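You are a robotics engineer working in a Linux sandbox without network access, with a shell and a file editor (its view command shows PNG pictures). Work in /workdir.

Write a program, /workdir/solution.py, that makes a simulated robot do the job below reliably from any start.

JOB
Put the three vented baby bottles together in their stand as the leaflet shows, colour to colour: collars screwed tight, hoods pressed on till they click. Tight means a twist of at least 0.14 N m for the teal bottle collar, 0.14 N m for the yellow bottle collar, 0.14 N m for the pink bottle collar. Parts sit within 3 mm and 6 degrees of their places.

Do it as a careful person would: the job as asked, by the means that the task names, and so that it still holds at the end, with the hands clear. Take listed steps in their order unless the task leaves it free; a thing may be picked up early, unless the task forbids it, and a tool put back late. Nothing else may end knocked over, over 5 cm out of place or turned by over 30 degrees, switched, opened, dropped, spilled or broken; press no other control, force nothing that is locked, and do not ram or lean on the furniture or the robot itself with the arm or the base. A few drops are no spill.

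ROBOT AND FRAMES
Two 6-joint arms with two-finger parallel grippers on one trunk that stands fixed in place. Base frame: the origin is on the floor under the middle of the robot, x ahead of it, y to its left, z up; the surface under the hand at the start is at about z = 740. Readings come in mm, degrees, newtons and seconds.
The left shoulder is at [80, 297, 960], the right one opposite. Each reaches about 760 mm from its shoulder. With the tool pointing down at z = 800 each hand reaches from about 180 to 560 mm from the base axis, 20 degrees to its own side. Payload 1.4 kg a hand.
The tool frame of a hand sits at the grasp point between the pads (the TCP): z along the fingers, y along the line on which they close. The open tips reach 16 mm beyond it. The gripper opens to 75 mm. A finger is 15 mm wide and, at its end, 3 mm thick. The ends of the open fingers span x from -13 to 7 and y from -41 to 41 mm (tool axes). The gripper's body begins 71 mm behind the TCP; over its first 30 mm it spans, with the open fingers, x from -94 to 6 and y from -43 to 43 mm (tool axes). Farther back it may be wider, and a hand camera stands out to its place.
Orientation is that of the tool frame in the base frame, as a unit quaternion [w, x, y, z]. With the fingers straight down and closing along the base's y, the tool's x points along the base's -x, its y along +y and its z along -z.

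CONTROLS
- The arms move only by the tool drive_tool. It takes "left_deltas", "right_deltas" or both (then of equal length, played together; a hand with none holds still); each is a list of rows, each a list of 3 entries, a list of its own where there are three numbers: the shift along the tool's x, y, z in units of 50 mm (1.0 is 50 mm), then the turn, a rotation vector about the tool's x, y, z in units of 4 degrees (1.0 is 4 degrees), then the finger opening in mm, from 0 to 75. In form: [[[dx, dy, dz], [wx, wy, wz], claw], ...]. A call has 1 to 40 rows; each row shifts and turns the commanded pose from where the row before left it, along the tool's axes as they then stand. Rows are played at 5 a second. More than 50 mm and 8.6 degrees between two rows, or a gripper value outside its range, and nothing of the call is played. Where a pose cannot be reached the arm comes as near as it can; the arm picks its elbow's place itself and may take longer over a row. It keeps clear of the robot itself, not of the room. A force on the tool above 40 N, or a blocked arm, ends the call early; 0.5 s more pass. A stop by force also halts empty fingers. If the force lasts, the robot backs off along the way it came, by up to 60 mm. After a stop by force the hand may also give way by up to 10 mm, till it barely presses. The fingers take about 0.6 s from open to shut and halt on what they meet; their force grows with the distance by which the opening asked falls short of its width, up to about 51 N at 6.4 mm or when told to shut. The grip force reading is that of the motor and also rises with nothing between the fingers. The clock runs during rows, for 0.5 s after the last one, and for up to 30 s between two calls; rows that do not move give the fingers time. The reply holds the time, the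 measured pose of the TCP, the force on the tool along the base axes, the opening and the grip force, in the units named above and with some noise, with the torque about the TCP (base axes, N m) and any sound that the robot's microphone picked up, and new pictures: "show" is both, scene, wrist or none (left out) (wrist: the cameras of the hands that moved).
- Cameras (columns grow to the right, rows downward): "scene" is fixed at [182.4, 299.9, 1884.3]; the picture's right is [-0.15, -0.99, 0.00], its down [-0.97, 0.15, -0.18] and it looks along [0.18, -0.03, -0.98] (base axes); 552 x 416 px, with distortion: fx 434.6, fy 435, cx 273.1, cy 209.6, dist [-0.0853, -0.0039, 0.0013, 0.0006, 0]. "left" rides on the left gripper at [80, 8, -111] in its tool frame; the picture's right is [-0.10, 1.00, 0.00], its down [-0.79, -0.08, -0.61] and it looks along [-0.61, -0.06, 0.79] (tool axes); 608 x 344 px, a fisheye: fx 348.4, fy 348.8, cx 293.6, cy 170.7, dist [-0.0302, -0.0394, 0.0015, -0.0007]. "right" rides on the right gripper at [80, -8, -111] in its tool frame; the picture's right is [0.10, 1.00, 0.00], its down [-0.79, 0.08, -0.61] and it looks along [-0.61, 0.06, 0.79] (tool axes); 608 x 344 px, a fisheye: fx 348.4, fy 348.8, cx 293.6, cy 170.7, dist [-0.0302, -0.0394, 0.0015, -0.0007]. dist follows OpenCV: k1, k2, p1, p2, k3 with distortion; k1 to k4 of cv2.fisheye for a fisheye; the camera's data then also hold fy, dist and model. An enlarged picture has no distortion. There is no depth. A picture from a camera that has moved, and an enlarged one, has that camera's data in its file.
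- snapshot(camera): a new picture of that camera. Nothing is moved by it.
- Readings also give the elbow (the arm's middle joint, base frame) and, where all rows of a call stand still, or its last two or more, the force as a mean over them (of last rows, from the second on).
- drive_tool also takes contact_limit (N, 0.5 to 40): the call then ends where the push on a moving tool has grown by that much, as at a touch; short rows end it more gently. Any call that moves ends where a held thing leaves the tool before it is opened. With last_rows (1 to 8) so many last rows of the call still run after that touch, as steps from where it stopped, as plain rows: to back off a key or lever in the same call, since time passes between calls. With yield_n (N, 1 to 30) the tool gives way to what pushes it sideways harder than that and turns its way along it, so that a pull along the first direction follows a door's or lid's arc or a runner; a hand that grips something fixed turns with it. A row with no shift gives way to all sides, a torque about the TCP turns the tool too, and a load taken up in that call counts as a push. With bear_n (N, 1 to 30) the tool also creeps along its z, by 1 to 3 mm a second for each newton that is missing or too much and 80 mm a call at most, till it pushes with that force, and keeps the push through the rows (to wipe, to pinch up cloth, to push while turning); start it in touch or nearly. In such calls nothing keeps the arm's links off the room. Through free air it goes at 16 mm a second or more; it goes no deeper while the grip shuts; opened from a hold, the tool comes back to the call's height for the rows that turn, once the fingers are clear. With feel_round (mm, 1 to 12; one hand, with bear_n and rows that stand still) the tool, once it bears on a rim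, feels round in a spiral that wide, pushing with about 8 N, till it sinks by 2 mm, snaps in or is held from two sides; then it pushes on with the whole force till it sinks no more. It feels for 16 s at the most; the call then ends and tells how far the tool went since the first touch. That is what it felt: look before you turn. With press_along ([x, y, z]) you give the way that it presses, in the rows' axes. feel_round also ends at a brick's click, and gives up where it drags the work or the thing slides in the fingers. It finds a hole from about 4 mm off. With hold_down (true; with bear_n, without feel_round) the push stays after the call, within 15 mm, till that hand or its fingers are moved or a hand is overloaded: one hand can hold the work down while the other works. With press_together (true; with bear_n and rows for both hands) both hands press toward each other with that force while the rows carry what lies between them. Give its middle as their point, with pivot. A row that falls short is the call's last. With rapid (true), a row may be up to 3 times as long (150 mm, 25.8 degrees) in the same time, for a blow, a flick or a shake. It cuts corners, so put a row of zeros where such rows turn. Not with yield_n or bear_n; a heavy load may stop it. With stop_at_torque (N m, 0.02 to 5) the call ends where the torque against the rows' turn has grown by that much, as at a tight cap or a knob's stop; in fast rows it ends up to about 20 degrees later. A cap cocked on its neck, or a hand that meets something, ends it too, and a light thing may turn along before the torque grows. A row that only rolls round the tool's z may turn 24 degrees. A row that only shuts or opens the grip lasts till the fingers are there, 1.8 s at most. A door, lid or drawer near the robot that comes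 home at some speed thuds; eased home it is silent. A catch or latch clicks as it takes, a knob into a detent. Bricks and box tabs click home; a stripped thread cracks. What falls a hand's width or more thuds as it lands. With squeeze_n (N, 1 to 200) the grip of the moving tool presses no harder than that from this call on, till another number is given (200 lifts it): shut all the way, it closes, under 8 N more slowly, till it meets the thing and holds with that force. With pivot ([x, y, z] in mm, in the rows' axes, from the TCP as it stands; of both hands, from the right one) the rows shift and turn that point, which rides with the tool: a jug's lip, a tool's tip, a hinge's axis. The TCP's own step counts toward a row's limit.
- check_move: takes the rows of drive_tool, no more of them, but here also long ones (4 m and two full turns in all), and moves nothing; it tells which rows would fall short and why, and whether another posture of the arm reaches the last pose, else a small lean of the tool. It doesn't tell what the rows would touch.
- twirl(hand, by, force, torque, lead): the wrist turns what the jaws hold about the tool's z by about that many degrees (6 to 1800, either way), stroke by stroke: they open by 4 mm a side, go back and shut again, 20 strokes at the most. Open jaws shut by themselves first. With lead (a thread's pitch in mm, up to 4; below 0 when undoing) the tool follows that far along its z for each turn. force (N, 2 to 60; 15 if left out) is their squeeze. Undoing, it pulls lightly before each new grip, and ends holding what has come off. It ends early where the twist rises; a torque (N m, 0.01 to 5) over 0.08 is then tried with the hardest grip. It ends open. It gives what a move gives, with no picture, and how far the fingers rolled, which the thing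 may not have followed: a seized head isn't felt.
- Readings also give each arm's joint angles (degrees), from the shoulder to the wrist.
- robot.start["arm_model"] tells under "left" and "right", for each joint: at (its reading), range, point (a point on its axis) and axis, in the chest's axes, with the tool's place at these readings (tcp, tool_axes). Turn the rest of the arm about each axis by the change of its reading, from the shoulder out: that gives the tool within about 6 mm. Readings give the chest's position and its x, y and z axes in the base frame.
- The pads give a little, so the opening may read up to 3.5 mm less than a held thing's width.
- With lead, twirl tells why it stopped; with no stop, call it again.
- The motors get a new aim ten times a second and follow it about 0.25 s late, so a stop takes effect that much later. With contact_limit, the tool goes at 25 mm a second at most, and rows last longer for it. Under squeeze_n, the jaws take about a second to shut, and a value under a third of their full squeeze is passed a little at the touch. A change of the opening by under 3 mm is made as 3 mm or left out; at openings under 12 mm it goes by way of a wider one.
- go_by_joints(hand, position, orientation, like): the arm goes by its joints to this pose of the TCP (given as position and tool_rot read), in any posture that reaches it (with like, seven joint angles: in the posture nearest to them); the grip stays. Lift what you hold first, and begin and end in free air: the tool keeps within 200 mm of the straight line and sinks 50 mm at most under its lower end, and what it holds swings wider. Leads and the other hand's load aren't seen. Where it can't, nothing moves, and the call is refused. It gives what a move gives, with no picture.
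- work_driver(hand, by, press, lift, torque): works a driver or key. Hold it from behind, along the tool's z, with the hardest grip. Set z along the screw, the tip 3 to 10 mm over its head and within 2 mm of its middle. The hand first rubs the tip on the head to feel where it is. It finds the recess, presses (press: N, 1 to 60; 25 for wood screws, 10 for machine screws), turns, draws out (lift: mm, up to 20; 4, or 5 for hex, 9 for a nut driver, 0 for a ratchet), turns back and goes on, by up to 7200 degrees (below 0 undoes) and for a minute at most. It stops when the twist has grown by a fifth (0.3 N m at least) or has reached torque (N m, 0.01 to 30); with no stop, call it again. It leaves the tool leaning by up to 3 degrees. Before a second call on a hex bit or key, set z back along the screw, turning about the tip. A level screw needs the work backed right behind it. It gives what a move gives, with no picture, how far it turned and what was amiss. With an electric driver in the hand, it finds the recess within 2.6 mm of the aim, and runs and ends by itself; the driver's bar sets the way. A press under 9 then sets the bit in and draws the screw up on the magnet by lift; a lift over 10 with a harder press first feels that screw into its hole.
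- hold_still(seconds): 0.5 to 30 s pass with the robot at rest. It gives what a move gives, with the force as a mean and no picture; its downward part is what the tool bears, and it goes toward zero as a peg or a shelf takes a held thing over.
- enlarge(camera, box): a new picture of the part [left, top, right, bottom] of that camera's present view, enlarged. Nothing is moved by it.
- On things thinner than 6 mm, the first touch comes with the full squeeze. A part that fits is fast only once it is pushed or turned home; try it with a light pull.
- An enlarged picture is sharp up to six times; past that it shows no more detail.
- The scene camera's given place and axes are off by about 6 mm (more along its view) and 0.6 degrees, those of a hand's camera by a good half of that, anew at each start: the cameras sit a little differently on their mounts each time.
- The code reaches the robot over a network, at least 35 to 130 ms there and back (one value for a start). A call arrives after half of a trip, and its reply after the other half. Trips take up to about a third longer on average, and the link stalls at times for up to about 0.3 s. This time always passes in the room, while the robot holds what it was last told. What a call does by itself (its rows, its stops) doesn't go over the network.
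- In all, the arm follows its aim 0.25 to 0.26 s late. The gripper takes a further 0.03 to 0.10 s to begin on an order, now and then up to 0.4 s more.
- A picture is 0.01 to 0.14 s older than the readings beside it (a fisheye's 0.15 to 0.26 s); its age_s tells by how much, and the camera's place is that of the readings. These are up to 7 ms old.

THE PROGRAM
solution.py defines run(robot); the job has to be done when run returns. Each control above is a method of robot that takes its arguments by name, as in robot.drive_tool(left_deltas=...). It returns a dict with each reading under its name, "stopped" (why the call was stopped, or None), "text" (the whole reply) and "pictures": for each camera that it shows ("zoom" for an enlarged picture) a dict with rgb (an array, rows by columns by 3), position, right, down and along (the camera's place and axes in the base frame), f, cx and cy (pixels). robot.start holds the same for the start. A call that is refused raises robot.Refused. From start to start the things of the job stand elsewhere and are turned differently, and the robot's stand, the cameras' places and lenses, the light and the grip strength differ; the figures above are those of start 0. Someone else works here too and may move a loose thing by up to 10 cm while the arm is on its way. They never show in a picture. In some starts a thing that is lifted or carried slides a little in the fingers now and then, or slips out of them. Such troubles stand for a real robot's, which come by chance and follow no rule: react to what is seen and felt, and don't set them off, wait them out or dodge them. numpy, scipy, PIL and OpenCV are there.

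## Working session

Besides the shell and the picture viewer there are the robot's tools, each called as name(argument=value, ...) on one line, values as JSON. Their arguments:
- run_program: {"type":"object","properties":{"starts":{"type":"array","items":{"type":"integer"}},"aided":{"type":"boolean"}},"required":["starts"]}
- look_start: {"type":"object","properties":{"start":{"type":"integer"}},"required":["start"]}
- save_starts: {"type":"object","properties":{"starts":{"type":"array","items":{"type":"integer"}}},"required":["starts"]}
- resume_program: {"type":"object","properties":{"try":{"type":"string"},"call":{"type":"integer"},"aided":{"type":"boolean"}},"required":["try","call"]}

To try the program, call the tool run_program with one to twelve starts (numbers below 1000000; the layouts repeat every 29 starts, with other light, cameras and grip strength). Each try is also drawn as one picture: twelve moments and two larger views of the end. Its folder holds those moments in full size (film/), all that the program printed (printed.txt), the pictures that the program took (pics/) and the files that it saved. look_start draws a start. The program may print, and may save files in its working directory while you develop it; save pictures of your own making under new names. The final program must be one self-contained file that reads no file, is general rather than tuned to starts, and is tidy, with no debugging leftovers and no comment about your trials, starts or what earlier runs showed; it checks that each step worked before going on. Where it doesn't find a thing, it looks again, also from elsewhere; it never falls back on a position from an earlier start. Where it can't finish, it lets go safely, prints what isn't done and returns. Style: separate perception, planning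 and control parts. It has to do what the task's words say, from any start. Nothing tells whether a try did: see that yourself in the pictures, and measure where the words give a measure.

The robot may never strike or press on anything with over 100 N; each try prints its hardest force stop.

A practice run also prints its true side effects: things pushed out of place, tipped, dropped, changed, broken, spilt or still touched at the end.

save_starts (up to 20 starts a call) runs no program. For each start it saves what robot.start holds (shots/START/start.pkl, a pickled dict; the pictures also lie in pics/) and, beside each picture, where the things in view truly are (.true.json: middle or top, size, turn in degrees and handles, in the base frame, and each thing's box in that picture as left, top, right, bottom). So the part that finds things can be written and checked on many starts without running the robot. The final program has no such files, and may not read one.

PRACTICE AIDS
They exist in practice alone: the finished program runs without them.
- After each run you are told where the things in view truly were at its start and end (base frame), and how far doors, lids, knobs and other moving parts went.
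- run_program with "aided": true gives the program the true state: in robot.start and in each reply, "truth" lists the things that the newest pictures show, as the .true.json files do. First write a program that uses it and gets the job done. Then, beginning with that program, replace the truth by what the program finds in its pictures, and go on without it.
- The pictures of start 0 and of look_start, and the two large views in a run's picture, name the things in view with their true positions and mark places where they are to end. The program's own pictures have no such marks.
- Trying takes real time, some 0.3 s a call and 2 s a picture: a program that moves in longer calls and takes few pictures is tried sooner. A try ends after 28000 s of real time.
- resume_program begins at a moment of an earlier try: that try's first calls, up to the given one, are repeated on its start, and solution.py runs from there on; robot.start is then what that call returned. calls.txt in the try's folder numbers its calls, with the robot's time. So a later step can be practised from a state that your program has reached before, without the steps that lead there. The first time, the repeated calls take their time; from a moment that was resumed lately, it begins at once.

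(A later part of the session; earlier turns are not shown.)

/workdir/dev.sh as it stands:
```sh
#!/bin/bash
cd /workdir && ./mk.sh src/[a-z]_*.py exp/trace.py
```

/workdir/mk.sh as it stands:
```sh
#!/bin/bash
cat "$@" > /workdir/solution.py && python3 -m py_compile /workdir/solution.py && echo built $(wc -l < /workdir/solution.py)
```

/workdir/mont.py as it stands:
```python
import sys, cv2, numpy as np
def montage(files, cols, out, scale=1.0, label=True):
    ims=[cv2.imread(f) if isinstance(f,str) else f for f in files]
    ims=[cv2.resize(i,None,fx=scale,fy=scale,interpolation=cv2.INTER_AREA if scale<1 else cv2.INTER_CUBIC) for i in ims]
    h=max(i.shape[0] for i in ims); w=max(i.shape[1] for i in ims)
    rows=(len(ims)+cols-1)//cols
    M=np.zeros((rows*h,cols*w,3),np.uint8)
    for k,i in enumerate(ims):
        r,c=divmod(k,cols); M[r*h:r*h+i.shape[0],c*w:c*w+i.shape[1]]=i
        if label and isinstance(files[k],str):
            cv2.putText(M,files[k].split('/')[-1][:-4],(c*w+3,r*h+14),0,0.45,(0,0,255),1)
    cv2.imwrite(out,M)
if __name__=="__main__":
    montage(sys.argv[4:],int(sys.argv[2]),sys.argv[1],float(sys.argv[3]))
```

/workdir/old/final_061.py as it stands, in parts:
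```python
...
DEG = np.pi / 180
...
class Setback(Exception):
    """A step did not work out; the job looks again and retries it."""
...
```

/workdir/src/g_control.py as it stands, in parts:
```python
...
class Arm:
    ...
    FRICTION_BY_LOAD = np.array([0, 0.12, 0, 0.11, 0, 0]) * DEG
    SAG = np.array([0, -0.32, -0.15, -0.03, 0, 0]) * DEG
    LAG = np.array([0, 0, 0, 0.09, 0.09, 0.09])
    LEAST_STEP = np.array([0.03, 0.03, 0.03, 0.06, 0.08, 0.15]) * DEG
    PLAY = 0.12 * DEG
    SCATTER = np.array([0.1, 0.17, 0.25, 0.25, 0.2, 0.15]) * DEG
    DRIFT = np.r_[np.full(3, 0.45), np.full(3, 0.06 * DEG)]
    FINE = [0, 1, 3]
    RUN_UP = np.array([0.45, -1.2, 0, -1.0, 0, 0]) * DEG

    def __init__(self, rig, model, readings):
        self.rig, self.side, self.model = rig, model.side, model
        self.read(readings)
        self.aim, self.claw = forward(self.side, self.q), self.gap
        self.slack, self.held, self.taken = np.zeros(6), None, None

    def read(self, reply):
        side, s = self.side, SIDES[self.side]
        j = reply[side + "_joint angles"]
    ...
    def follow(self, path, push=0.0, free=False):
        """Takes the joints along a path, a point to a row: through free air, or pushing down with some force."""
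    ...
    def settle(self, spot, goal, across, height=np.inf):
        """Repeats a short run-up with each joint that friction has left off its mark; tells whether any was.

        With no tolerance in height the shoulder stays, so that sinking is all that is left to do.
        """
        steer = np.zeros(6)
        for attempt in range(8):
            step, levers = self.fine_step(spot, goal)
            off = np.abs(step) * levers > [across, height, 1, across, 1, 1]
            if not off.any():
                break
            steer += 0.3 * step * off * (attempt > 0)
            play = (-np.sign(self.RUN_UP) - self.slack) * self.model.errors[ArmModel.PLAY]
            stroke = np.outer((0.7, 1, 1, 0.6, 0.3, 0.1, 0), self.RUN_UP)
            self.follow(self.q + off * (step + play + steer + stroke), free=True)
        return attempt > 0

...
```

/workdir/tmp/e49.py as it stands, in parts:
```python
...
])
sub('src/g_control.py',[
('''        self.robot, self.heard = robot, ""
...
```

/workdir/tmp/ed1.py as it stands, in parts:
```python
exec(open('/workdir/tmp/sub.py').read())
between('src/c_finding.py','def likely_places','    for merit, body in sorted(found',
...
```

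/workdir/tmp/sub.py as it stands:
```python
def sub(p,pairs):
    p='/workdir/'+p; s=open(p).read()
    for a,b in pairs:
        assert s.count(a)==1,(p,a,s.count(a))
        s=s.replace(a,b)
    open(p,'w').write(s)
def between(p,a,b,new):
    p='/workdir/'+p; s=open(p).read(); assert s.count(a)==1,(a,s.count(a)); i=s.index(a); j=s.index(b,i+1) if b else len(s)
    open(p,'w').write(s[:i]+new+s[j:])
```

```bash
cd /workdir && python3 - <<'E'
exec(open('/workdir/tmp/sub.py').read())
sub('src/g_control.py',[
("    RUN_UP = np.array([0.45, -1.2, 0, -1.0, 0, 0]) * DEG\n",
 "    RUN_UP = np.array([0.45, -1.2, 0, -1.0, 0, 0]) * DEG\n    WRIST_GIVE = 1.5 * DEG\n"),
("        steer = np.zeros(6)\n        for attempt","        steer, wrist = np.zeros(6), self.q[4:]\n        for attempt"),
("            self.follow(self.q + off * (step + play + steer + stroke), free=True)\n",
 "            self.follow(self.q + off * (step + play + steer + stroke), free=True)\n"
 "            if np.abs(self.q[4:] - wrist).max() > self.WRIST_GIVE:\n"
 "                raise Setback(\"something is in the hand's way\")\n"),
])
E
diff -r src src_059; cat exp/options.py; ./dev.sh
```

```text
diff -r src/g_control.py src_059/g_control.py
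52d51
<     WRIST_GIVE = 1.5 * DEG
161c160
<         steer, wrist = np.zeros(6), self.q[4:]
---
>         steer = np.zeros(6)
171,172d169
<             if np.abs(self.q[4:] - wrist).max() > self.WRIST_GIVE:
<                 raise Setback("something is in the hand's way")
built 2560
```

run_program(starts=[777001,1199,1230,50023,61234,72345,83456,94567], aided=false)

```text
start 777001: the program ran to its end; ended at 1418 s after 690 calls; force stops 0; side effects: none; picture: runs/064_start777001/film.png
truly, at the start (base frame, mm): bottle stand middle [450.0, 233.0, 756.0], turned -86.0 degrees; teal vented bottle middle [237.0, 334.0, 794.0], turned 165.0 degrees; vent tube middle [472.0, 607.0, 783.0], turned -99.0 degrees; latex teat middle [336.0, -79.0, 760.0], turned -41.0 degrees; yellow vented bottle middle [338.0, 156.0, 794.0], turned 126.0 degrees; vent tube middle [614.0, 495.0, 783.0], turned -170.0 degrees; latex teat middle [479.0, 1.0, 760.0], turned -46.0 degrees; pink vented bottle middle [393.0, 417.0, 794.0], turned -35.0 degrees; vent tube middle [547.0, 286.0, 783.0], turned 129.0 degrees; latex teat middle [397.0, 2.0, 760.0], turned -61.0 degrees; teal bottle collar middle [257.0, 93.0, 750.0], turned 175.0 degrees; teal teat hood middle [587.0, -76.0, 762.0], turned 87.0 degrees; yellow bottle collar middle [247.0, 175.0, 750.0], turned 33.0 degrees; yellow teat hood middle [538.0, -262.0, 762.0], turned -143.0 degrees; pink bottle collar middle [551.0, 83.0, 750.0], turned 167.0 degrees; pink teat hood middle [565.0, 213.0, 762.0], turned -76.0 degrees
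truly, at the end (base frame, mm): bottle stand middle [449.0, 233.0, 756.0], turned -86.0 degrees; teal vented bottle middle [443.0, 313.0, 802.0], turned -173.0 degrees; vent tube middle [443.0, 312.0, 827.0], turned 144.0 degrees; latex teat middle [449.0, 234.0, 878.0], turned -74.0 degrees; yellow vented bottle middle [449.0, 233.0, 802.0], turned 35.0 degrees; vent tube middle [449.0, 234.0, 827.0], turned 102.0 degrees; pink vented bottle middle [455.0, 153.0, 802.0], turned -129.0 degrees; vent tube middle [455.0, 153.0, 827.0], turned 51.0 degrees; teal bottle collar middle [443.0, 313.0, 855.0], turned 29.0 degrees; teal teat hood middle [443.0, 313.0, 881.0], turned 128.0 degrees; yellow bottle collar middle [449.0, 233.0, 855.0], turned -141.0 degrees; yellow teat hood middle [449.0, 233.0, 881.0], turned -106.0 degrees; pink bottle collar middle [455.0, 153.0, 855.0], turned -119.0 degrees; pink teat hood middle [455.0, 153.0, 881.0], turned -46.0 degrees; vent drying holder middle [493.0, 493.0, 781.0], turned -88.0 degrees
All three bottles are put together.

start 1199: the program ran to its end; ended at 1901 s after 881 calls; force stops 0; side effects: none; picture: runs/064_start1199/film.png
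truly, at the start (base frame, mm): bottle stand middle [484.0, 90.0, 756.0], turned -90.0 degrees; teal vented bottle middle [432.0, 384.0, 794.0], turned 23.0 degrees; vent tube middle [607.0, 292.0, 783.0], turned -138.0 degrees; latex teat middle [315.0, -150.0, 760.0], turned 62.0 degrees; yellow vented bottle middle [298.0, 325.0, 794.0], turned 60.0 degrees; vent tube middle [611.0, 144.0, 783.0], turned 145.0 degrees; latex teat middle [314.0, -349.0, 760.0], turned -173.0 degrees; pink vented bottle middle [472.0, 280.0, 794.0], turned 69.0 degrees; vent tube middle [562.0, 416.0, 755.0], turned -101.0 degrees; latex teat middle [366.0, 66.0, 760.0], turned 2.0 degrees; teal bottle collar middle [372.0, -262.0, 750.0], turned 11.0 degrees; teal teat hood middle [524.0, -278.0, 762.0], turned 165.0 degrees; yellow bottle collar middle [335.0, 180.0, 750.0], turned 84.0 degrees; yellow teat hood middle [609.0, -51.0, 762.0], turned 101.0 degrees; pink bottle collar middle [388.0, -66.0, 750.0], turned -172.0 degrees; pink teat hood middle [702.0, -247.0, 762.0], turned 89.0 degrees
truly, at the end (base frame, mm): bottle stand middle [483.0, 90.0, 756.0], turned -91.0 degrees; teal vented bottle middle [484.0, 170.0, 802.0], turned -69.0 degrees; vent tube middle [483.0, 88.0, 827.0], turned -150.0 degrees; latex teat middle [483.0, 89.0, 878.0], turned -39.0 degrees; yellow vented bottle middle [483.0, 89.0, 802.0], turned -49.0 degrees; vent tube middle [484.0, 170.0, 827.0], turned 87.0 degrees; latex teat middle [483.0, 8.0, 878.0], turned -134.0 degrees; pink vented bottle middle [483.0, 9.0, 802.0], turned -16.0 degrees; vent tube middle [483.0, 9.0, 827.0], turned 74.0 degrees; latex teat middle [484.0, 171.0, 878.0], turned -35.0 degrees; teal bottle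 collar middle [484.0, 170.0, 855.0], turned -148.0 degrees; teal teat hood middle [484.0, 170.0, 881.0], turned -152.0 degrees; yellow bottle collar middle [483.0, 89.0, 855.0], turned 164.0 degrees; yellow teat hood middle [483.0, 89.0, 881.0], turned 114.0 degrees; pink bottle collar middle [483.0, 9.0, 854.0], turned -22.0 degrees; pink teat hood middle [483.0, 9.0, 881.0], turned 137.0 degrees
Trying again: the vent is not where it was.
Trying again: something is in the hand's way.
Trying again: something is in the hand's way.
Trying again: the vent doesn't sit right.
Trying again: the teat is not to be seen in front of the hand.
All three bottles are put together.

start 1230: the program ran to its end; ended at 1392 s after 684 calls; force stops 0; side effects: none; picture: runs/064_start1230/film.png
truly, at the start (base frame, mm): bottle stand middle [360.0, 34.0, 756.0], turned -177.0 degrees; teal vented bottle middle [344.0, 199.0, 794.0], turned -146.0 degrees; vent tube middle [347.0, 519.0, 783.0], turned 118.0 degrees; latex teat middle [351.0, -292.0, 760.0], turned -161.0 degrees; yellow vented bottle middle [394.0, 435.0, 794.0], turned -116.0 degrees; vent tube middle [529.0, 510.0, 783.0], turned -34.0 degrees; latex teat middle [515.0, -285.0, 760.0], turned 100.0 degrees; pink vented bottle middle [558.0, 250.0, 794.0], turned 53.0 degrees; vent tube middle [362.0, 296.0, 783.0], turned -21.0 degrees; latex teat middle [367.0, -158.0, 760.0], turned 140.0 degrees; teal bottle collar middle [576.0, 123.0, 750.0], turned -27.0 degrees; teal teat hood middle [547.0, -17.0, 762.0], turned -110.0 degrees; yellow bottle collar middle [464.0, 197.0, 750.0], turned 102.0 degrees; yellow teat hood middle [479.0, -133.0, 762.0], turned 89.0 degrees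; pink bottle collar middle [385.0, -75.0, 750.0], turned -97.0 degrees; pink teat hood middle [231.0, -192.0, 762.0], turned -9.0 degrees
truly, at the end (base frame, mm): bottle stand middle [360.0, 34.0, 756.0], turned -176.0 degrees; teal vented bottle middle [439.0, 38.0, 802.0], turned 150.0 degrees; vent tube middle [439.0, 39.0, 827.0], turned -10.0 degrees; latex teat middle [280.0, 29.0, 878.0], turned -177.0 degrees; yellow vented bottle middle [359.0, 34.0, 802.0], turned 174.0 degrees; vent tube middle [280.0, 29.0, 827.0], turned -154.0 degrees; latex teat middle [359.0, 34.0, 878.0], turned 82.0 degrees; pink vented bottle middle [280.0, 29.0, 802.0], turned -52.0 degrees; vent tube middle [359.0, 34.0, 827.0], turned -109.0 degrees; latex teat middle [439.0, 39.0, 878.0], turned 88.0 degrees; teal bottle collar middle [439.0, 38.0, 855.0], turned 83.0 degrees; teal teat hood middle [439.0, 38.0, 881.0], turned -117.0 degrees; yellow bottle collar middle [359.0, 34.0, 855.0], turned -137.0 degrees; yellow teat hood middle [359.0, 34.0, 881.0], turned 101.0 degrees; pink bottle collar middle [280.0, 29.0, 855.0], turned 52.0 degrees; pink teat hood middle [280.0, 29.0, 881.0], turned 91.0 degrees
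Trying again: the fingers missed the teal collar and stopped 1 mm apart.
All three bottles are put together.

start 50023: the program ran to its end; ended at 1352 s after 669 calls; force stops 0; side effects: none; picture: runs/064_start50023/film.png
truly, at the start (base frame, mm): bottle stand middle [402.0, 10.0, 756.0], turned 177.0 degrees; teal vented bottle middle [360.0, 253.0, 794.0], turned -3.0 degrees; vent tube middle [236.0, 259.0, 783.0], turned -163.0 degrees; latex teat middle [266.0, 141.0, 760.0], turned 129.0 degrees; yellow vented bottle middle [383.0, 363.0, 794.0], turned 42.0 degrees; vent tube middle [433.0, 468.0, 783.0], turned 0.0 degrees; latex teat middle [628.0, -277.0, 760.0], turned -117.0 degrees; pink vented bottle middle [599.0, 207.0, 794.0], turned -87.0 degrees; vent tube middle [516.0, 302.0, 783.0], turned -17.0 degrees; latex teat middle [412.0, -140.0, 760.0], turned -42.0 degrees; teal bottle collar middle [497.0, -173.0, 750.0], turned -98.0 degrees; teal teat hood middle [438.0, -328.0, 762.0], turned 94.0 degrees; yellow bottle collar middle [489.0, 131.0, 750.0], turned -114.0 degrees; yellow teat hood middle [517.0, -335.0, 762.0], turned 93.0 degrees; pink bottle collar middle [355.0, -245.0, 750.0], turned 18.0 degrees; pink teat hood middle [584.0, -76.0, 762.0], turned -12.0 degrees
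truly, at the end (base frame, mm): bottle stand middle [403.0, 9.0, 756.0], turned 177.0 degrees; teal vented bottle middle [483.0, 5.0, 802.0], turned -56.0 degrees; vent tube middle [323.0, 12.0, 827.0], turned 66.0 degrees; latex teat middle [403.0, 8.0, 878.0], turned 29.0 degrees; yellow vented bottle middle [402.0, 8.0, 802.0], turned -32.0 degrees; vent tube middle [483.0, 4.0, 827.0], turned -100.0 degrees; latex teat middle [323.0, 11.0, 878.0], turned -141.0 degrees; pink vented bottle middle [323.0, 12.0, 802.0], turned 158.0 degrees; vent tube middle [403.0, 8.0, 827.0], turned -122.0 degrees; teal bottle collar middle [483.0, 5.0, 855.0], turned 55.0 degrees; teal teat hood middle [483.0, 5.0, 881.0], turned 135.0 degrees; yellow bottle collar middle [402.0, 8.0, 855.0], turned 0.0 degrees; yellow teat hood middle [402.0, 8.0, 881.0], turned 129.0 degrees; pink bottle collar middle [323.0, 12.0, 855.0], turned 153.0 degrees; pink teat hood middle [323.0, 12.0, 881.0], turned -2.0 degrees
All three bottles are put together.

start 61234: the program ran to its end; ended at 1525 s after 744 calls; force stops 0; side effects: none; picture: runs/064_start61234/film.png
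truly, at the start (base frame, mm): bottle stand middle [440.0, 174.0, 756.0], turned -1.0 degrees; teal vented bottle middle [247.0, 331.0, 794.0], turned -114.0 degrees; vent tube middle [439.0, 510.0, 783.0], turned 39.0 degrees; latex teat middle [221.0, 64.0, 760.0], turned 53.0 degrees; yellow vented bottle middle [254.0, 444.0, 794.0], turned 22.0 degrees; vent tube middle [549.0, 452.0, 783.0], turned 44.0 degrees; latex teat middle [400.0, -268.0, 760.0], turned 134.0 degrees; pink vented bottle middle [338.0, 298.0, 794.0], turned 175.0 degrees; vent tube middle [564.0, 376.0, 783.0], turned 18.0 degrees; latex teat middle [322.0, -112.0, 760.0], turned 59.0 degrees; teal bottle collar middle [365.0, 29.0, 750.0], turned 45.0 degrees; teal teat hood middle [263.0, 138.0, 762.0], turned -173.0 degrees; yellow bottle collar middle [456.0, 14.0, 750.0], turned -162.0 degrees; yellow teat hood middle [493.0, -155.0, 762.0], turned 59.0 degrees; pink bottle collar middle [511.0, -75.0, 750.0], turned 96.0 degrees; pink teat hood middle [640.0, -224.0, 762.0], turned 27.0 degrees
truly, at the end (base frame, mm): bottle stand middle [440.0, 174.0, 756.0], turned -1.0 degrees; teal vented bottle middle [360.0, 175.0, 802.0], turned -141.0 degrees; vent tube middle [361.0, 175.0, 827.0], turned -98.0 degrees; yellow vented bottle middle [440.0, 173.0, 802.0], turned -23.0 degrees; vent tube middle [440.0, 174.0, 827.0], turned -47.0 degrees; latex teat middle [360.0, 175.0, 878.0], turned 99.0 degrees; pink vented bottle middle [521.0, 173.0, 802.0], turned 137.0 degrees; vent tube middle [521.0, 174.0, 827.0], turned -23.0 degrees; latex teat middle [521.0, 174.0, 878.0], turned 60.0 degrees; teal bottle collar middle [360.0, 175.0, 855.0], turned -173.0 degrees;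 teal teat hood middle [360.0, 175.0, 881.0], turned -127.0 degrees; yellow bottle collar middle [440.0, 173.0, 854.0], turned -24.0 degrees; yellow teat hood middle [440.0, 173.0, 881.0], turned 85.0 degrees; pink bottle collar middle [521.0, 173.0, 854.0], turned -75.0 degrees; pink teat hood middle [521.0, 173.0, 881.0], turned 81.0 degrees; vent drying holder middle [470.0, 370.0, 781.0], turned -90.0 degrees
Trying again: stopped in row 5 (left hand): the held thing left the tool; the commanded pose is now the measured one.
All three bottles are put together.

start 72345: the program ran to its end; ended at 1784 s after 844 calls; force stops 0; side effects: none; picture: runs/064_start72345/film.png
truly, at the start (base frame, mm): bottle stand middle [553.0, 74.0, 756.0], turned -80.0 degrees; teal vented bottle middle [706.0, 360.0, 794.0], turned -5.0 degrees; vent tube middle [378.0, 180.0, 783.0], turned -26.0 degrees; latex teat middle [618.0, -160.0, 760.0], turned 158.0 degrees; yellow vented bottle middle [448.0, 257.0, 794.0], turned 90.0 degrees; vent tube middle [470.0, 364.0, 783.0], turned 64.0 degrees; latex teat middle [368.0, -37.0, 760.0], turned 13.0 degrees; pink vented bottle middle [677.0, -21.0, 794.0], turned -100.0 degrees; vent tube middle [541.0, 443.0, 783.0], turned 36.0 degrees; latex teat middle [433.0, -415.0, 760.0], turned -60.0 degrees; teal bottle collar middle [502.0, -247.0, 750.0], turned -167.0 degrees; teal teat hood middle [532.0, -124.0, 762.0], turned 25.0 degrees; yellow bottle collar middle [447.0, -162.0, 750.0], turned -63.0 degrees; yellow teat hood middle [686.0, -268.0, 762.0], turned -160.0 degrees; pink bottle collar middle [525.0, -324.0, 750.0], turned 93.0 degrees; pink teat hood middle [357.0, -190.0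, 762.0], turned -38.0 degrees
truly, at the end (base frame, mm): bottle stand middle [553.0, 74.0, 756.0], turned -80.0 degrees; teal vented bottle middle [538.0, 153.0, 802.0], turned -96.0 degrees; vent tube middle [567.0, -6.0, 827.0], turned -85.0 degrees; yellow vented bottle middle [552.0, 73.0, 802.0], turned -4.0 degrees; vent tube middle [538.0, 153.0, 827.0], turned -18.0 degrees; pink vented bottle middle [566.0, -6.0, 802.0], turned -130.0 degrees; vent tube middle [553.0, 74.0, 827.0], turned -84.0 degrees; latex teat middle [553.0, 74.0, 878.0], turned -100.0 degrees; teal bottle collar middle [538.0, 153.0, 855.0], turned -5.0 degrees; teal teat hood middle [538.0, 153.0, 881.0], turned 30.0 degrees; yellow bottle collar middle [552.0, 73.0, 855.0], turned 102.0 degrees; yellow teat hood middle [552.0, 73.0, 881.0], turned -131.0 degrees; pink bottle collar middle [566.0, -6.0, 855.0], turned -111.0 degrees; pink teat hood middle [566.0, -6.0, 881.0], turned -56.0 degrees
All three bottles are put together.

start 83456: the program ran to its end; ended at 1471 s after 687 calls; force stops 0; side effects: none; picture: runs/064_start83456/film.png
truly, at the start (base frame, mm): bottle stand middle [368.0, 114.0, 756.0], turned -86.0 degrees; teal vented bottle middle [566.0, 430.0, 794.0], turned 166.0 degrees; vent tube middle [503.0, 542.0, 783.0], turned 50.0 degrees; latex teat middle [369.0, -135.0, 760.0], turned 132.0 degrees; yellow vented bottle middle [342.0, 526.0, 794.0], turned 172.0 degrees; vent tube middle [536.0, 214.0, 783.0], turned 147.0 degrees; latex teat middle [237.0, -196.0, 760.0], turned 169.0 degrees; pink vented bottle middle [295.0, 329.0, 794.0], turned 64.0 degrees; vent tube middle [217.0, 201.0, 783.0], turned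 123.0 degrees; latex teat middle [510.0, -156.0, 760.0], turned -128.0 degrees; teal bottle collar middle [641.0, -196.0, 750.0], turned 37.0 degrees; teal teat hood middle [324.0, -236.0, 762.0], turned -125.0 degrees; yellow bottle collar middle [238.0, 28.0, 750.0], turned 28.0 degrees; yellow teat hood middle [510.0, -52.0, 762.0], turned 57.0 degrees; pink bottle collar middle [292.0, -319.0, 750.0], turned -111.0 degrees; pink teat hood middle [511.0, 72.0, 762.0], turned -127.0 degrees
truly, at the end (base frame, mm): bottle stand middle [368.0, 114.0, 756.0], turned -86.0 degrees; teal vented bottle middle [363.0, 194.0, 802.0], turned 82.0 degrees; vent tube middle [366.0, 114.0, 827.0], turned -93.0 degrees; latex teat middle [367.0, 113.0, 878.0], turned 96.0 degrees; yellow vented bottle middle [367.0, 114.0, 802.0], turned 22.0 degrees; vent tube middle [372.0, 34.0, 827.0], turned 74.0 degrees; latex teat middle [364.0, 194.0, 878.0], turned 78.0 degrees; pink vented bottle middle [372.0, 34.0, 802.0], turned -37.0 degrees; vent tube middle [364.0, 194.0, 827.0], turned 70.0 degrees; latex teat middle [372.0, 34.0, 878.0], turned -169.0 degrees; teal bottle collar middle [363.0, 194.0, 854.0], turned -145.0 degrees; teal teat hood middle [363.0, 194.0, 881.0], turned -116.0 degrees; yellow bottle collar middle [367.0, 114.0, 855.0], turned -174.0 degrees; yellow teat hood middle [367.0, 114.0, 881.0], turned 93.0 degrees; pink bottle collar middle [372.0, 34.0, 855.0], turned 146.0 degrees; pink teat hood middle [372.0, 34.0, 881.0], turned -124.0 degrees
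Trying again: the teat is not to be seen in front of the hand.
All three bottles are put together.

start 94567: the program ran to its end; ended at 1341 s after 659 calls; force stops 0; side effects: none; picture: runs/064_start94567/film.png
truly, at the start (base frame, mm): bottle stand middle [402.0, 10.0, 756.0], turned 177.0 degrees; teal vented bottle middle [360.0, 253.0, 794.0], turned -3.0 degrees; vent tube middle [236.0, 259.0, 783.0], turned -163.0 degrees; latex teat middle [266.0, 141.0, 760.0], turned 129.0 degrees; yellow vented bottle middle [383.0, 363.0, 794.0], turned 42.0 degrees; vent tube middle [433.0, 468.0, 783.0], turned 0.0 degrees; latex teat middle [628.0, -277.0, 760.0], turned -117.0 degrees; pink vented bottle middle [599.0, 207.0, 794.0], turned -87.0 degrees; vent tube middle [516.0, 302.0, 783.0], turned -17.0 degrees; latex teat middle [412.0, -140.0, 760.0], turned -42.0 degrees; teal bottle collar middle [497.0, -173.0, 750.0], turned -98.0 degrees; teal teat hood middle [438.0, -328.0, 762.0], turned 94.0 degrees; yellow bottle collar middle [489.0, 131.0, 750.0], turned -114.0 degrees; yellow teat hood middle [517.0, -335.0, 762.0], turned 93.0 degrees; pink bottle collar middle [355.0, -245.0, 750.0], turned 18.0 degrees; pink teat hood middle [584.0, -76.0, 762.0], turned -12.0 degrees
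truly, at the end (base frame, mm): bottle stand middle [403.0, 9.0, 756.0], turned 178.0 degrees; teal vented bottle middle [483.0, 6.0, 802.0], turned -60.0 degrees; vent tube middle [324.0, 12.0, 827.0], turned 51.0 degrees; latex teat middle [404.0, 9.0, 878.0], turned 30.0 degrees; yellow vented bottle middle [403.0, 8.0, 802.0], turned -26.0 degrees; vent tube middle [482.0, 6.0, 827.0], turned -105.0 degrees; latex teat middle [324.0, 12.0, 878.0], turned -142.0 degrees; pink vented bottle middle [323.0, 12.0, 802.0], turned 143.0 degrees; vent tube middle [404.0, 9.0, 827.0], turned -118.0 degrees; teal bottle collar middle [483.0, 6.0, 855.0], turned 51.0 degrees; teal teat hood middle [483.0, 6.0, 881.0], turned 135.0 degrees; yellow bottle collar middle [403.0, 8.0, 855.0], turned 1.0 degrees; yellow teat hood middle [403.0, 8.0, 881.0], turned 123.0 degrees; pink bottle collar middle [323.0, 12.0, 855.0], turned 150.0 degrees; pink teat hood middle [323.0, 12.0, 881.0], turned -6.0 degrees
All three bottles are put together.
```

```bash
cd /workdir && grep -n ">>>" runs/064_*/log.txt | cut -c1-200; cat L.sh; awk '/advance vent/{f=1} /advance teat/{exit} f' runs/064_start1199/log.txt | cut -c1-190 | tail -120
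```

```text
runs/064_start1199/log.txt:94:#204 429s  >>> Trying again: the vent is not where it was.
runs/064_start1199/log.txt:104:#223 480s  >>> Trying again: something is in the hand's way.
runs/064_start1199/log.txt:112:#238 520s  >>> Trying again: something is in the hand's way.
runs/064_start1199/log.txt:147:#294 628s  >>> Trying again: the vent doesn't sit right.
runs/064_start1199/log.txt:194:#376 789s  >>> Trying again: the teat is not to be seen in front of the hand.
runs/064_start1199/log.txt:454:#881 1901s  >>> All three bottles are put together.
runs/064_start1230/log.txt:136:#267 504s  >>> Trying again: the fingers missed the teal collar and stopped 1 mm apart.
runs/064_start1230/log.txt:352:#684 1392s  >>> All three bottles are put together.
runs/064_start50023/log.txt:361:#669 1352s  >>> All three bottles are put together.
runs/064_start61234/log.txt:47:#91 190s  >>> Trying again: stopped in row 5 (left hand): the held thing left the tool; the commanded pose is now the measured one.
runs/064_start61234/log.txt:430:#744 1524s  >>> All three bottles are put together.
runs/064_start72345/log.txt:407:#844 1784s  >>> All three bottles are put together.
runs/064_start777001/log.txt:357:#690 1418s  >>> All three bottles are put together.
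runs/064_start83456/log.txt:120:#238 479s  >>> Trying again: the teat is not to be seen in front of the hand.
runs/064_start83456/log.txt:361:#687 1471s  >>> All three bottles are put together.
runs/064_start94567/log.txt:355:#659 1341s  >>> All three bottles are put together.
#!/bin/bash
# L.sh run_dir from to [exclude regex]
awk -v a=$2 -v b=$3 '{n=substr($1,2)+0} n>=a&&n<=b' runs/$1/log.txt | grep -vE "RECOVER|advance|forget|${4:-XXXX}" | sed 's/  */ /g; s/stand \[[^|]*| //; s/\[ /[/g' | cut -c1-200
#121 240s  == advance vent cpu 59
#121 240s  PICK Move(1 left vent@[606.6 128.5 740.1] lean28 )
#128 255s   settle x1 step mm [0.2 0.9 1.7]
#129 255s   reloc vent q0.73 n174 ray/side/up [1.4 0.4 0.3] elbow 57 
#131 259s   gap 12.9 crept [-0.4 -0.4 -0.2]
#132 261s  INSERT left teal well@[480.6 155.7 739.9]
#134 267s   held q [68 68 69 68 68] d [-0.9  0.2  0.6] ang 1.2 
#136 271s   sight vent lean 27 est [ 0.  -2.  85.4] tilt [-0.1 -0.1] q86
#138 275s   sight vent lean 27 est [-0.2 -0.1 13.3] tilt [-0.1  0.3] q85
#144 290s   settle x6 step mm [ 0.5 11.4  0.4]
#145 290s   sight vent lean 27 est [ 2.6  0.3 14.4] tilt [-0.6  0.4] q89
#147 293s   sight vent lean 25 est [-0.3  0.1 -0.1] tilt [-0.1  0.2] q84
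#147 293s   lowered True F [-1.7  0.7  2.1]
#150 297s   onseat vent q0.78 n79 d [-2.   0.7  2. ] ax [-0.2  1.4] 
#150 297s   truth: 
#150 297s  == advance vent cpu 64
#150 297s  PICK Move(5 left vent@[603.5 276.5 740. ] lean40 )
#161 324s   settle x5 step mm [-0.2  0.  -0.5]
#162 324s   reloc vent q0.71 n57 ray/side/up [ 0.7 -0.3  0.5] elbow 58 
#164 328s   gap 12.9 crept [-0.  -0.2  0. ]
#165 331s  INSERT left yellow well@[479.7  75.8 740. ]
#169 341s   sight vent lean 40 est [ 0.8 -2.  86. ] tilt [-0.3 -0.1] q89
#171 345s   sight vent lean 40 est [-0.4 -0.5 12.2] tilt [0. 0.] q87
#176 357s   settle x5 step mm [-0.4 10.8  0.4]
#177 357s   sight vent lean 39 est [ 2.5 -0.  14. ] tilt [-1.1  0.3] q82
#178 360s   settle x1 step mm [-0.6 10.2  0.4]
#180 362s   sight vent lean 39 est [-0.2  0.3 -0.2] tilt [ 0.4 -0.6] q97
#180 362s   lowered True F [-3.1  1.5  1. ]
#183 367s   locate yellow bottle q0.64 n62 d [-1.4 -0.5  0.8] 
#183 367s   onseat vent q0.78 n67 d [-0.8  0.4  0.4] ax [-0.7  0.1] 
#183 367s   truth: 
#183 367s  == advance vent cpu 69
#183 367s  PICK Move(101 left vent@[519.5 409.  745.5] ax[55.2 -8.4 12.8] lean120 vent@[290.   62.5 743.8] ax[ -0.  -56.   11.9])
#190 391s   settle x1 step mm [-0.6  1.1  0.8]
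#191 391s   reloc vent q0.65 n156 ray/side/up [-1.6  0.  -0.7] elbow 117 
#193 395s   gap 6.7 crept [ 0.1 -0.5 -0.1]
#194 398s  PUT_DOWN left vent@[290.   62.5 743.8] ax[ -0.  -56.   11.9]
#196 405s   held q [ 0 38 51 51 46] d [-3.2 -0.1 -5.3] ang 14.9 
#198 408s   held q [49 42 40  0 65 47 56 57] d [-1.7  0.   8.2] ang 5.2 
#201 415s   note vent@[290.8  58.2 743.8] ax[ -0.  -56.   11.9] (3,)
#201 415s  == advance vent cpu 79
#201 415s  PICK Move(14 right vent@[290.8  58.2 743.8] ax[ -0.  -56.   11.9] lean-20 vent@[290. -60. 740.])
#204 429s   FORGOT vent@[290.8  58.2 743.8] ax[ -0.  -56.   11.9] in review merit 3.0
#204 429s   onseat vent q0.60 n47 d [ 0.3 -0.4 -0.8] ax [4.2 0.2] FAILED
#204 429s  >>> Trying again: the vent is not where it was.
#204 429s  RECOVER
#207 437s  == advance vent cpu 83
#207 437s  SEARCH [vent]
#209 439s   onseat vent q0.64 n49 d [-0.1 -0.4 -0.9] ax [4.1 0.9] FAILED
#211 446s   note vent@[295.9  68.3 743.2] ax[ 23.1 -50.9  12.7] (0.7378432154655457,)
#211 446s   onseat vent q0.00 n0 d [0. 0. 0.] ax [0. 0.] FAILED
#213 455s  searched; missing []
#213 455s  PICK Move(6 right vent@[296.8  68.  741.9] ax[ 23.1 -50.9  12.7] lean40 )
#218 467s   locate vent q0.80 n108 d [-0.6  0.7  2.5] ax [ 23.8 -51.3] 
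#223 480s  >>> Trying again: something is in the hand's way.
#223 480s  RECOVER
#226 485s  == advance vent cpu 91
#226 485s  PICK Move(6 right vent@[296.7  68.4 742. ] ax[ 23.1 -50.9  12.7] lean40 )
#228 491s   DOUBT vent@[296.7  68.4 742. ] ax[ 23.1 -50.9  12.7]
#230 496s   FORGOT vent@[296.7  68.4 742. ] ax[ 23.1 -50.9  12.7] in discover merit 0.5
#230 496s   note vent@[298.9  67.  743.2] ax[ 30.1 -47.1  12.6] (0.6459951400756836,)
#230 496s   onseat vent q0.53 n60 d [ 0.8 -0.2 -1. ] ax [4.6 0.6] FAILED
#238 520s  >>> Trying again: something is in the hand's way.
#238 520s  RECOVER
#241 525s  == advance vent cpu 96
#241 525s  PICK Move(14 right vent@[297.9  68.6 742.3] ax[ 30.1 -47.1  12.6] lean52 )
#246 537s   locate vent q0.75 n106 d [-1.2  0.6  3.3] ax [ 31.5 -47.2] 
#249 545s   settle x2 step mm [ 0.5 -0.3  0.6]
#250 545s   reloc vent q0.66 n179 ray/side/up [-0.2  0.2 -0.3] elbow 106 
#252 548s   gap 12.9 crept [0.2 0.2 0. ]
#253 551s  INSERT right pink well@[478.7  -4.6 739.9]
#255 558s   held q [62 76 59 59 57] d [-1.9 -0.1  3.8] ang 5.5 
#257 562s   sight vent lean 47 est [-4.3  1.7 82.4] tilt [ 0.8 -0.2] q82
#259 566s   sight vent lean 47 est [-0.3  1.  11.1] tilt [0.  0.5] q80
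#264 578s   settle x5 step mm [0.2 9.4 0.5]
#265 578s   sight vent lean 47 est [ 1.8 -0.8 13. ] tilt [-0.6  0.8] q76
#267 581s   held q [82] d [ 2.2 -0.1 -2.6] ang 4.2 
#267 581s   sight vent lean 51 est [-0.1 -0.6  3.1] tilt [4.4 0.3] q83
#267 581s   lowered False F [-2.8 -1.8  0.1]
#269 583s   sight vent lean 51 est [-0.3  2.5 15. ] tilt [ 0.4 -0.1] q77
#277 603s   settle x8 step mm [-1.  13.3  1.3]
#278 603s   sight vent lean 51 est [ 3.1 -0.7 18.2] tilt [-0.6  0. ] q82
#279 606s   settle x1 step mm [-0.1 13.7 -0.2]
#281 608s   sight vent lean 52 est [-0.6 -0.   3.8] tilt [ 2.4 -0.3] q80
#281 608s   lowered False F [-1.8 -1.4  2.3]
#283 610s   sight vent lean 52 est [ 0.1  0.4 15.9] tilt [0.3 0.1] q81
#284 613s   settle x1 step mm [-0.7 12.3 -0.2]
#285 613s   sight vent lean 52 est [ 0.8  0.4 16.5] tilt [0.2 0.2] q83
#287 616s   held q [83] d [ 1.7  0.4 -2.7] ang 3.8 
#287 616s   sight vent lean 56 est [-1.8  0.9  3.6] tilt [ 5.1 -0.7] q83
#287 616s   lowered False F [-2.  -2.1  1.8]
#290 621s   locate pink bottle q0.90 n40 d [2.8 0.2 0.5] 
#290 621s   onseat vent q0.81 n89 d [ 2.5  3.4 -0.7] ax [11.1  7.5] 
#292 624s   onseat vent q0.83 n91 d [ 3.   2.1 -0.6] ax [12.1  8.3] 
#294 628s   onseat vent q0.81 n78 d [-4. -4.  4.] ax [11.8  8.4] 
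#294 628s   note vent@[462.1 -16.9 788.6] ax[11.8  8.4 55.4] (3,)
#294 628s   truth: 
#294 628s  >>> Trying again: the vent doesn't sit right.
#294 628s  RECOVER
#296 631s  == advance vent cpu 104
#296 631s  PICK Move(1 left vent@[462.1 -16.9 788.6] ax[11.8  8.4 55.4] lean34 )
#304 651s   reloc vent q0.66 n115 ray/side/up [-0.1 -0.2  0.1] elbow 79 
#306 656s   gap 12.9 crept [-0.  -0.3  0.2]
#307 659s  INSERT left pink well@[479.5  -4.6 739.9]
#311 667s   sight vent lean 34 est [ 3.4 -2.  92.3] tilt [-0.5 -0.3] q79
#313 671s   sight vent lean 34 est [ 0.9 -1.3 13.9] tilt [-0.2 -0. ] q79
#314 673s   settle x1 step mm [ 0.1 11.7  0.3]
#315 673s   sight vent lean 34 est [ 2.4 -0.  14.4] tilt [-0.7 -0. ] q79
#317 676s   sight vent lean 33 est [-0.7 -0.3  0. ] tilt [0.1 0.3] q78
#317 676s   lowered True F [-2.5  0.6  1.8]
#320 681s   onseat vent q0.70 n66 d [-1.9  1.   1.3] ax [0.7 0.6] 
#320 681s   truth: 
```

```bash
cd /workdir && awk '$1>=216 && $1<=250' runs/064_start1199/trim.txt | cut -c1-140; python3 mont.py tmp/p.png 3 0.85 runs/064_start1199/v02{18,28,33,34,46,50}.jpg 2>/dev/null || (ls runs/064_start1199/v02[1-5]*.jpg; python3 mont.py tmp/p.png 3 0.85 $(ls runs/064_start1199/v02[1-5]*.jpg | sed -n 3,11p))
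```

```text
217 right -0.06 0.41 -0.18 0.12 0.16 0.08 1 1 1 1 1 1 0.37 -0.18 -0.52 0.03 0.03 0.03 21.0 33.0 116.0 23.0 -36.0 84.0
220 right -0.12 -0.68 0.17 -0.41 0.0 0.0 1 1 0 1 0 0 -0.09 -0.62 -0.08 0.04 -0.01 -0.01 27.0 44.0 116.0 6.0 -39.0 93.0
221 right 0.07 -0.83 -0.09 0.01 -0.31 -0.0 1 1 0 0 1 0 -0.5 -0.7 0.5 0.04 -0.02 -0.02 28.0 44.0 115.0 6.0 -39.0 93.0
222 right 0.07 -1.15 -0.01 -0.11 -0.19 0.0 0 1 0 0 0 0 -0.88 -0.84 1.07 0.03 -0.04 -0.04 28.0 44.0 115.0 6.0 -39.0 93.0
223 right -0.16 -1.05 -0.39 0.1 -1.0 -0.3 1 1 1 0 1 1 -0.68 -1.39 1.68 0.06 -0.02 -0.0 27.0 45.0 115.0 6.0 -40.0 93.0
227 right -0.0 0.51 -0.0 -0.44 -0.14 0.0 1 1 1 1 1 1 -0.45 -0.99 1.21 0.06 -0.01 0.0 59.0 11.0 106.0 45.0 9.0 30.0
229 right -0.04 0.3 0.09 -0.32 -0.02 -0.16 1 1 1 1 1 1 -0.19 -0.93 0.89 0.06 -0.0 0.02 43.0 13.0 103.0 50.0 -11.0 -44.0
232 right 0.0 0.2 -0.44 -0.16 0.21 0.51 1 1 1 1 1 1 0.13 -0.4 0.73 0.03 0.0 -0.03 22.0 45.0 91.0 48.0 -35.0 78.0
235 right -0.04 -1.26 -0.01 0.48 -0.08 0.0 0 1 0 1 0 0 -0.05 -0.57 1.4 -0.0 -0.0 -0.03 28.0 52.0 96.0 32.0 -39.0 85.0
236 right -0.08 -1.48 -0.17 0.22 -0.61 -0.0 1 1 0 0 1 0 -0.45 -0.98 1.87 0.04 -0.01 -0.06 28.0 52.0 96.0 32.0 -40.0 85.0
237 right -0.01 -1.77 -0.54 0.59 -0.81 0.0 0 1 1 1 1 0 -0.22 -1.07 2.56 0.06 0.03 -0.04 28.0 52.0 95.0 33.0 -41.0 85.0
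238 right -0.31 -2.01 -0.88 1.01 -1.9 0.2 1 1 1 1 1 1 0.48 -1.31 3.34 0.07 0.09 -0.05 27.0 53.0 95.0 34.0 -43.0 86.0
242 right 0.32 0.38 0.26 -0.6 0.3 0.39 1 1 1 1 1 1 -0.1 -0.88 2.93 0.06 0.03 -0.08 63.0 19.0 96.0 52.0 15.0 54.0
245 right 0.14 0.5 -0.42 -0.07 0.17 0.42 1 1 1 1 1 1 0.24 -0.1 2.6 0.03 0.05 -0.11 27.0 32.0 107.0 32.0 -25.0 83.0
248 right -0.07 0.52 -0.01 -0.0 -0.01 0.0 0 1 0 0 0 0 0.63 0.08 2.15 0.03 0.08 -0.09 31.0 45.0 106.0 18.0 -29.0 87.0
249 right 0.09 0.16 -0.0 -0.0 0.1 -0.0 0 1 0 0 0 0 0.75 0.13 2.01 0.04 0.09 -0.09 31.0 45.0 106.0 18.0 -29.0 87.0
runs/064_start1199/v0211.jpg
runs/064_start1199/v0213.jpg
runs/064_start1199/v0215.jpg
runs/064_start1199/v0218.jpg
runs/064_start1199/v0228.jpg
runs/064_start1199/v0230.jpg
runs/064_start1199/v0233.jpg
runs/064_start1199/v0243.jpg
runs/064_start1199/v0246.jpg
runs/064_start1199/v0250.jpg
runs/064_start1199/v0255.jpg
runs/064_start1199/v0257.jpg
runs/064_start1199/v0259.jpg
```

View /workdir/tmp/p.png

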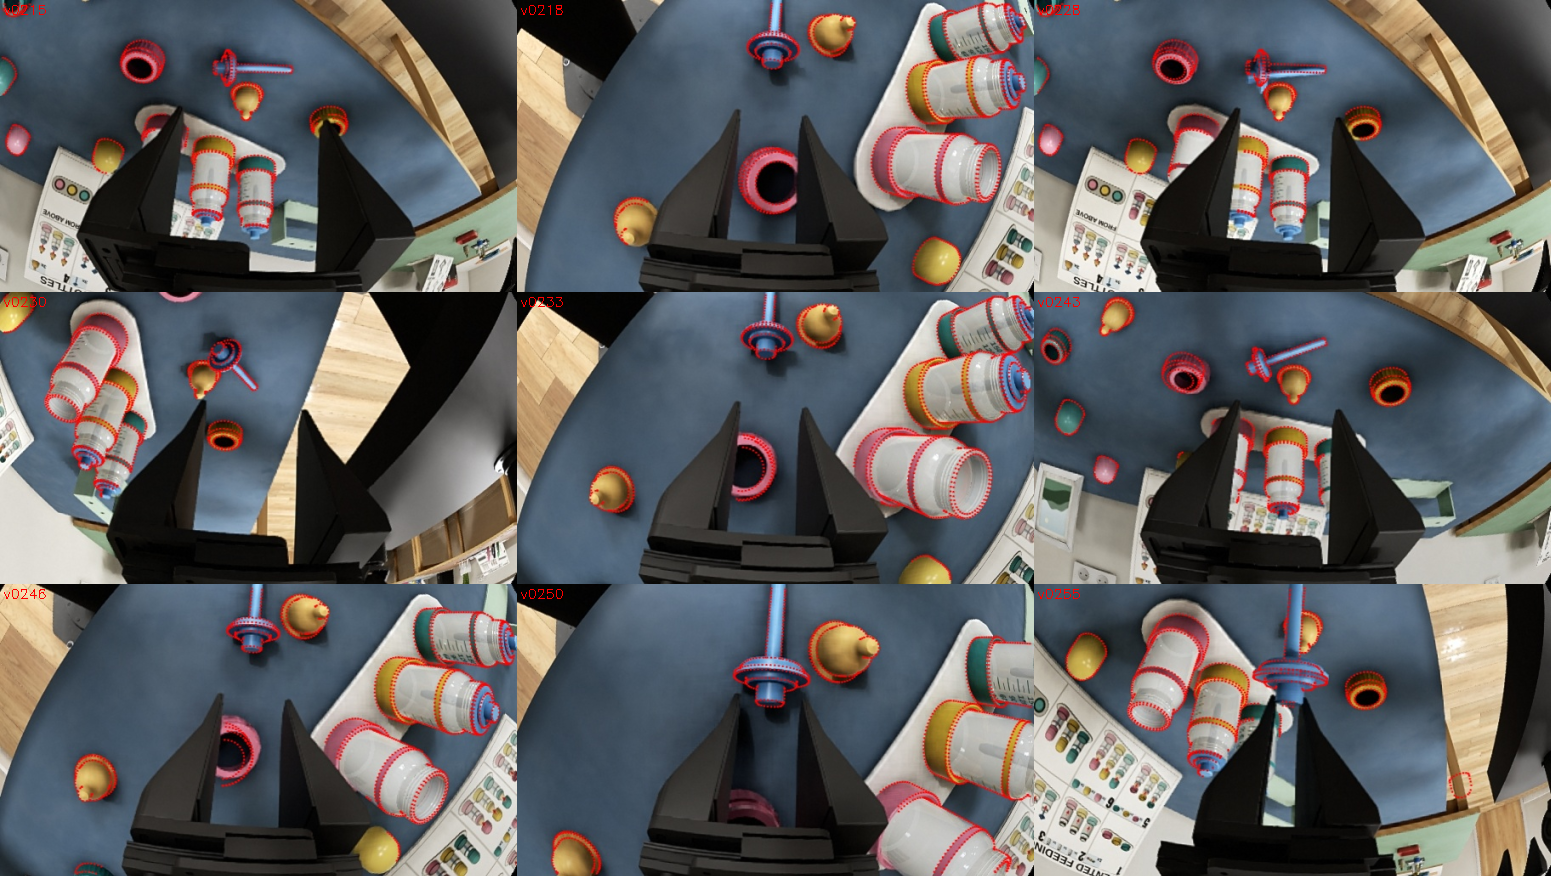

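```bash
cd /workdir && cp src_059/g_control.py src/g_control.py && python3 - <<'E'
exec(open('/workdir/tmp/sub.py').read())
sub('src/g_control.py',[
("    RUN_UP = np.array([0.45, -1.2, 0, -1.0, 0, 0]) * DEG\n",
 "    RUN_UP = np.array([0.45, -1.2, 0, -1.0, 0, 0]) * DEG\n    GIVE_AT_TOUCH, GIVE_WHEN_BLOCKED = 1 * DEG, 3.5 * DEG\n"),
("so that sinking is all that is left to do.\n","so that sinking is all that is left to do.\n        A wrist that gives way shows that the hand has met something; it is then pushed no farther.\n"),
("        steer = np.zeros(6)\n        for attempt","        steer, wrist = np.zeros(6), self.q[4:]\n        for attempt"),
("            if not off.any():\n                break\n",
 "            give = np.abs(self.q[4:] - wrist).max()\n"
 "            if give > self.GIVE_WHEN_BLOCKED:\n"
 "                raise Setback(\"something is in the hand's way\")\n"
 "            if give > self.GIVE_AT_TOUCH or not off.any():\n                break\n"),
])
E
diff -r src_059 src; grep -n "advance collar" -A1 runs/064_start777001/log.txt | head -8 | cut -c1-150
cat > exp/options.py <<'E'
RESUME='/workdir/runs/064_start1199/ck0213.pkl'; STOP_AT='teat'
E
./dev.sh
```

```text
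diff -r src_059/g_control.py src/g_control.py
51a52
>     GIVE_AT_TOUCH, GIVE_WHEN_BLOCKED = 1 * DEG, 3.5 * DEG
158a160
>         A wrist that gives way shows that the hand has met something; it is then pushed no farther.
160c162
<         steer = np.zeros(6)
---
>         steer, wrist = np.zeros(6), self.q[4:]
164c166,169
<             if not off.any():
---
>             give = np.abs(self.q[4:] - wrist).max()
>             if give > self.GIVE_WHEN_BLOCKED:
>                 raise Setback("something is in the hand's way")
>             if give > self.GIVE_AT_TOUCH or not off.any():
141:#263 502s  == advance collar cpu 77
142-#263 502s  PICK Move(1 left pink collar@[550.7  86.4 740. ] lean22 )
--
156:#287 546s  == advance collar cpu 82
157-#287 546s  RUN_DOWN pink well@[455.3 155.8 739.9]
--
171:#319 631s  == advance collar cpu 84
172-#319 631s  PICK Move(0 left pink capped@[454.3 155.9 747.9] lean15 ) pink well@[454.3 155.9 739.9]
built 2562
```

resume_program(try="064_start1199", call=213, aided=true)

```text
start 1199: the program crashed; ended at 455 s after 0 calls; force stops 0; side effects: none; picture: runs/065_start1199/film.png
truly, at the start (base frame, mm): bottle stand middle [484.0, 90.0, 756.0], turned -90.0 degrees; teal vented bottle middle [432.0, 384.0, 794.0], turned 23.0 degrees; vent tube middle [607.0, 292.0, 783.0], turned -138.0 degrees; latex teat middle [315.0, -150.0, 760.0], turned 62.0 degrees; yellow vented bottle middle [298.0, 325.0, 794.0], turned 60.0 degrees; vent tube middle [611.0, 144.0, 783.0], turned 145.0 degrees; latex teat middle [314.0, -349.0, 760.0], turned -173.0 degrees; pink vented bottle middle [472.0, 280.0, 794.0], turned 69.0 degrees; vent tube middle [562.0, 416.0, 755.0], turned -101.0 degrees; latex teat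 middle [366.0, 66.0, 760.0], turned 2.0 degrees; teal bottle collar middle [372.0, -262.0, 750.0], turned 11.0 degrees; teal teat hood middle [524.0, -278.0, 762.0], turned 165.0 degrees; yellow bottle collar middle [335.0, 180.0, 750.0], turned 84.0 degrees; yellow teat hood middle [609.0, -51.0, 762.0], turned 101.0 degrees; pink bottle collar middle [388.0, -66.0, 750.0], turned -172.0 degrees; pink teat hood middle [702.0, -247.0, 762.0], turned 89.0 degrees
truly, at the end (base frame, mm): bottle stand middle [485.0, 90.0, 756.0], turned -90.0 degrees; teal vented bottle middle [484.0, 170.0, 802.0], turned -7.0 degrees; vent tube middle [484.0, 90.0, 827.0], turned -84.0 degrees; latex teat middle [315.0, -150.0, 760.0], turned 62.0 degrees; yellow vented bottle middle [484.0, 89.0, 802.0], turned 16.0 degrees; vent tube middle [484.0, 170.0, 827.0], turned 147.0 degrees; latex teat middle [314.0, -349.0, 760.0], turned -173.0 degrees; pink vented bottle middle [485.0, 9.0, 802.0], turned 15.0 degrees; vent tube middle [320.0, 42.0, 752.0], turned 36.0 degrees; latex teat middle [366.0, 66.0, 760.0], turned 2.0 degrees; teal bottle collar middle [372.0, -262.0, 750.0], turned 11.0 degrees; teal teat hood middle [524.0, -278.0, 762.0], turned 165.0 degrees; yellow bottle collar middle [335.0, 180.0, 750.0], turned 84.0 degrees; yellow teat hood middle [609.0, -51.0, 762.0], turned 101.0 degrees; pink bottle collar middle [388.0, -66.0, 750.0], turned -172.0 degrees; pink teat hood middle [702.0, -247.0, 762.0], turned 89.0 degrees
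Traceback (most recent call last):
  File "solution.py", line 2553, in run
    raw=pickle.load(open(RESUME,'rb')); job=revive(raw,robot,{}); Job.survey=lambda s:None; vars(job.rig).setdefault('thudded',False); _S['n']=int(RESUME[-8:-4])
                    ~~~~^^^^^^^^^^^^^
FileNotFoundError: [Errno 2] No such file or directory: '/workdir/runs/064_start1199/ck0213.pkl'
```

```bash
cd /workdir && ls runs/064_start1199/ck02* runs/064_start777001/ck026* && echo "RESUME='/workdir/runs/064_start1199/ck0226.pkl'; STOP_AT='teat'" > exp/options.py
```

```text
runs/064_start1199/ck0201.pkl
runs/064_start1199/ck0207.pkl
runs/064_start1199/ck0226.pkl
runs/064_start1199/ck0241.pkl
runs/064_start1199/ck0296.pkl
runs/064_start777001/ck0263.pkl
```

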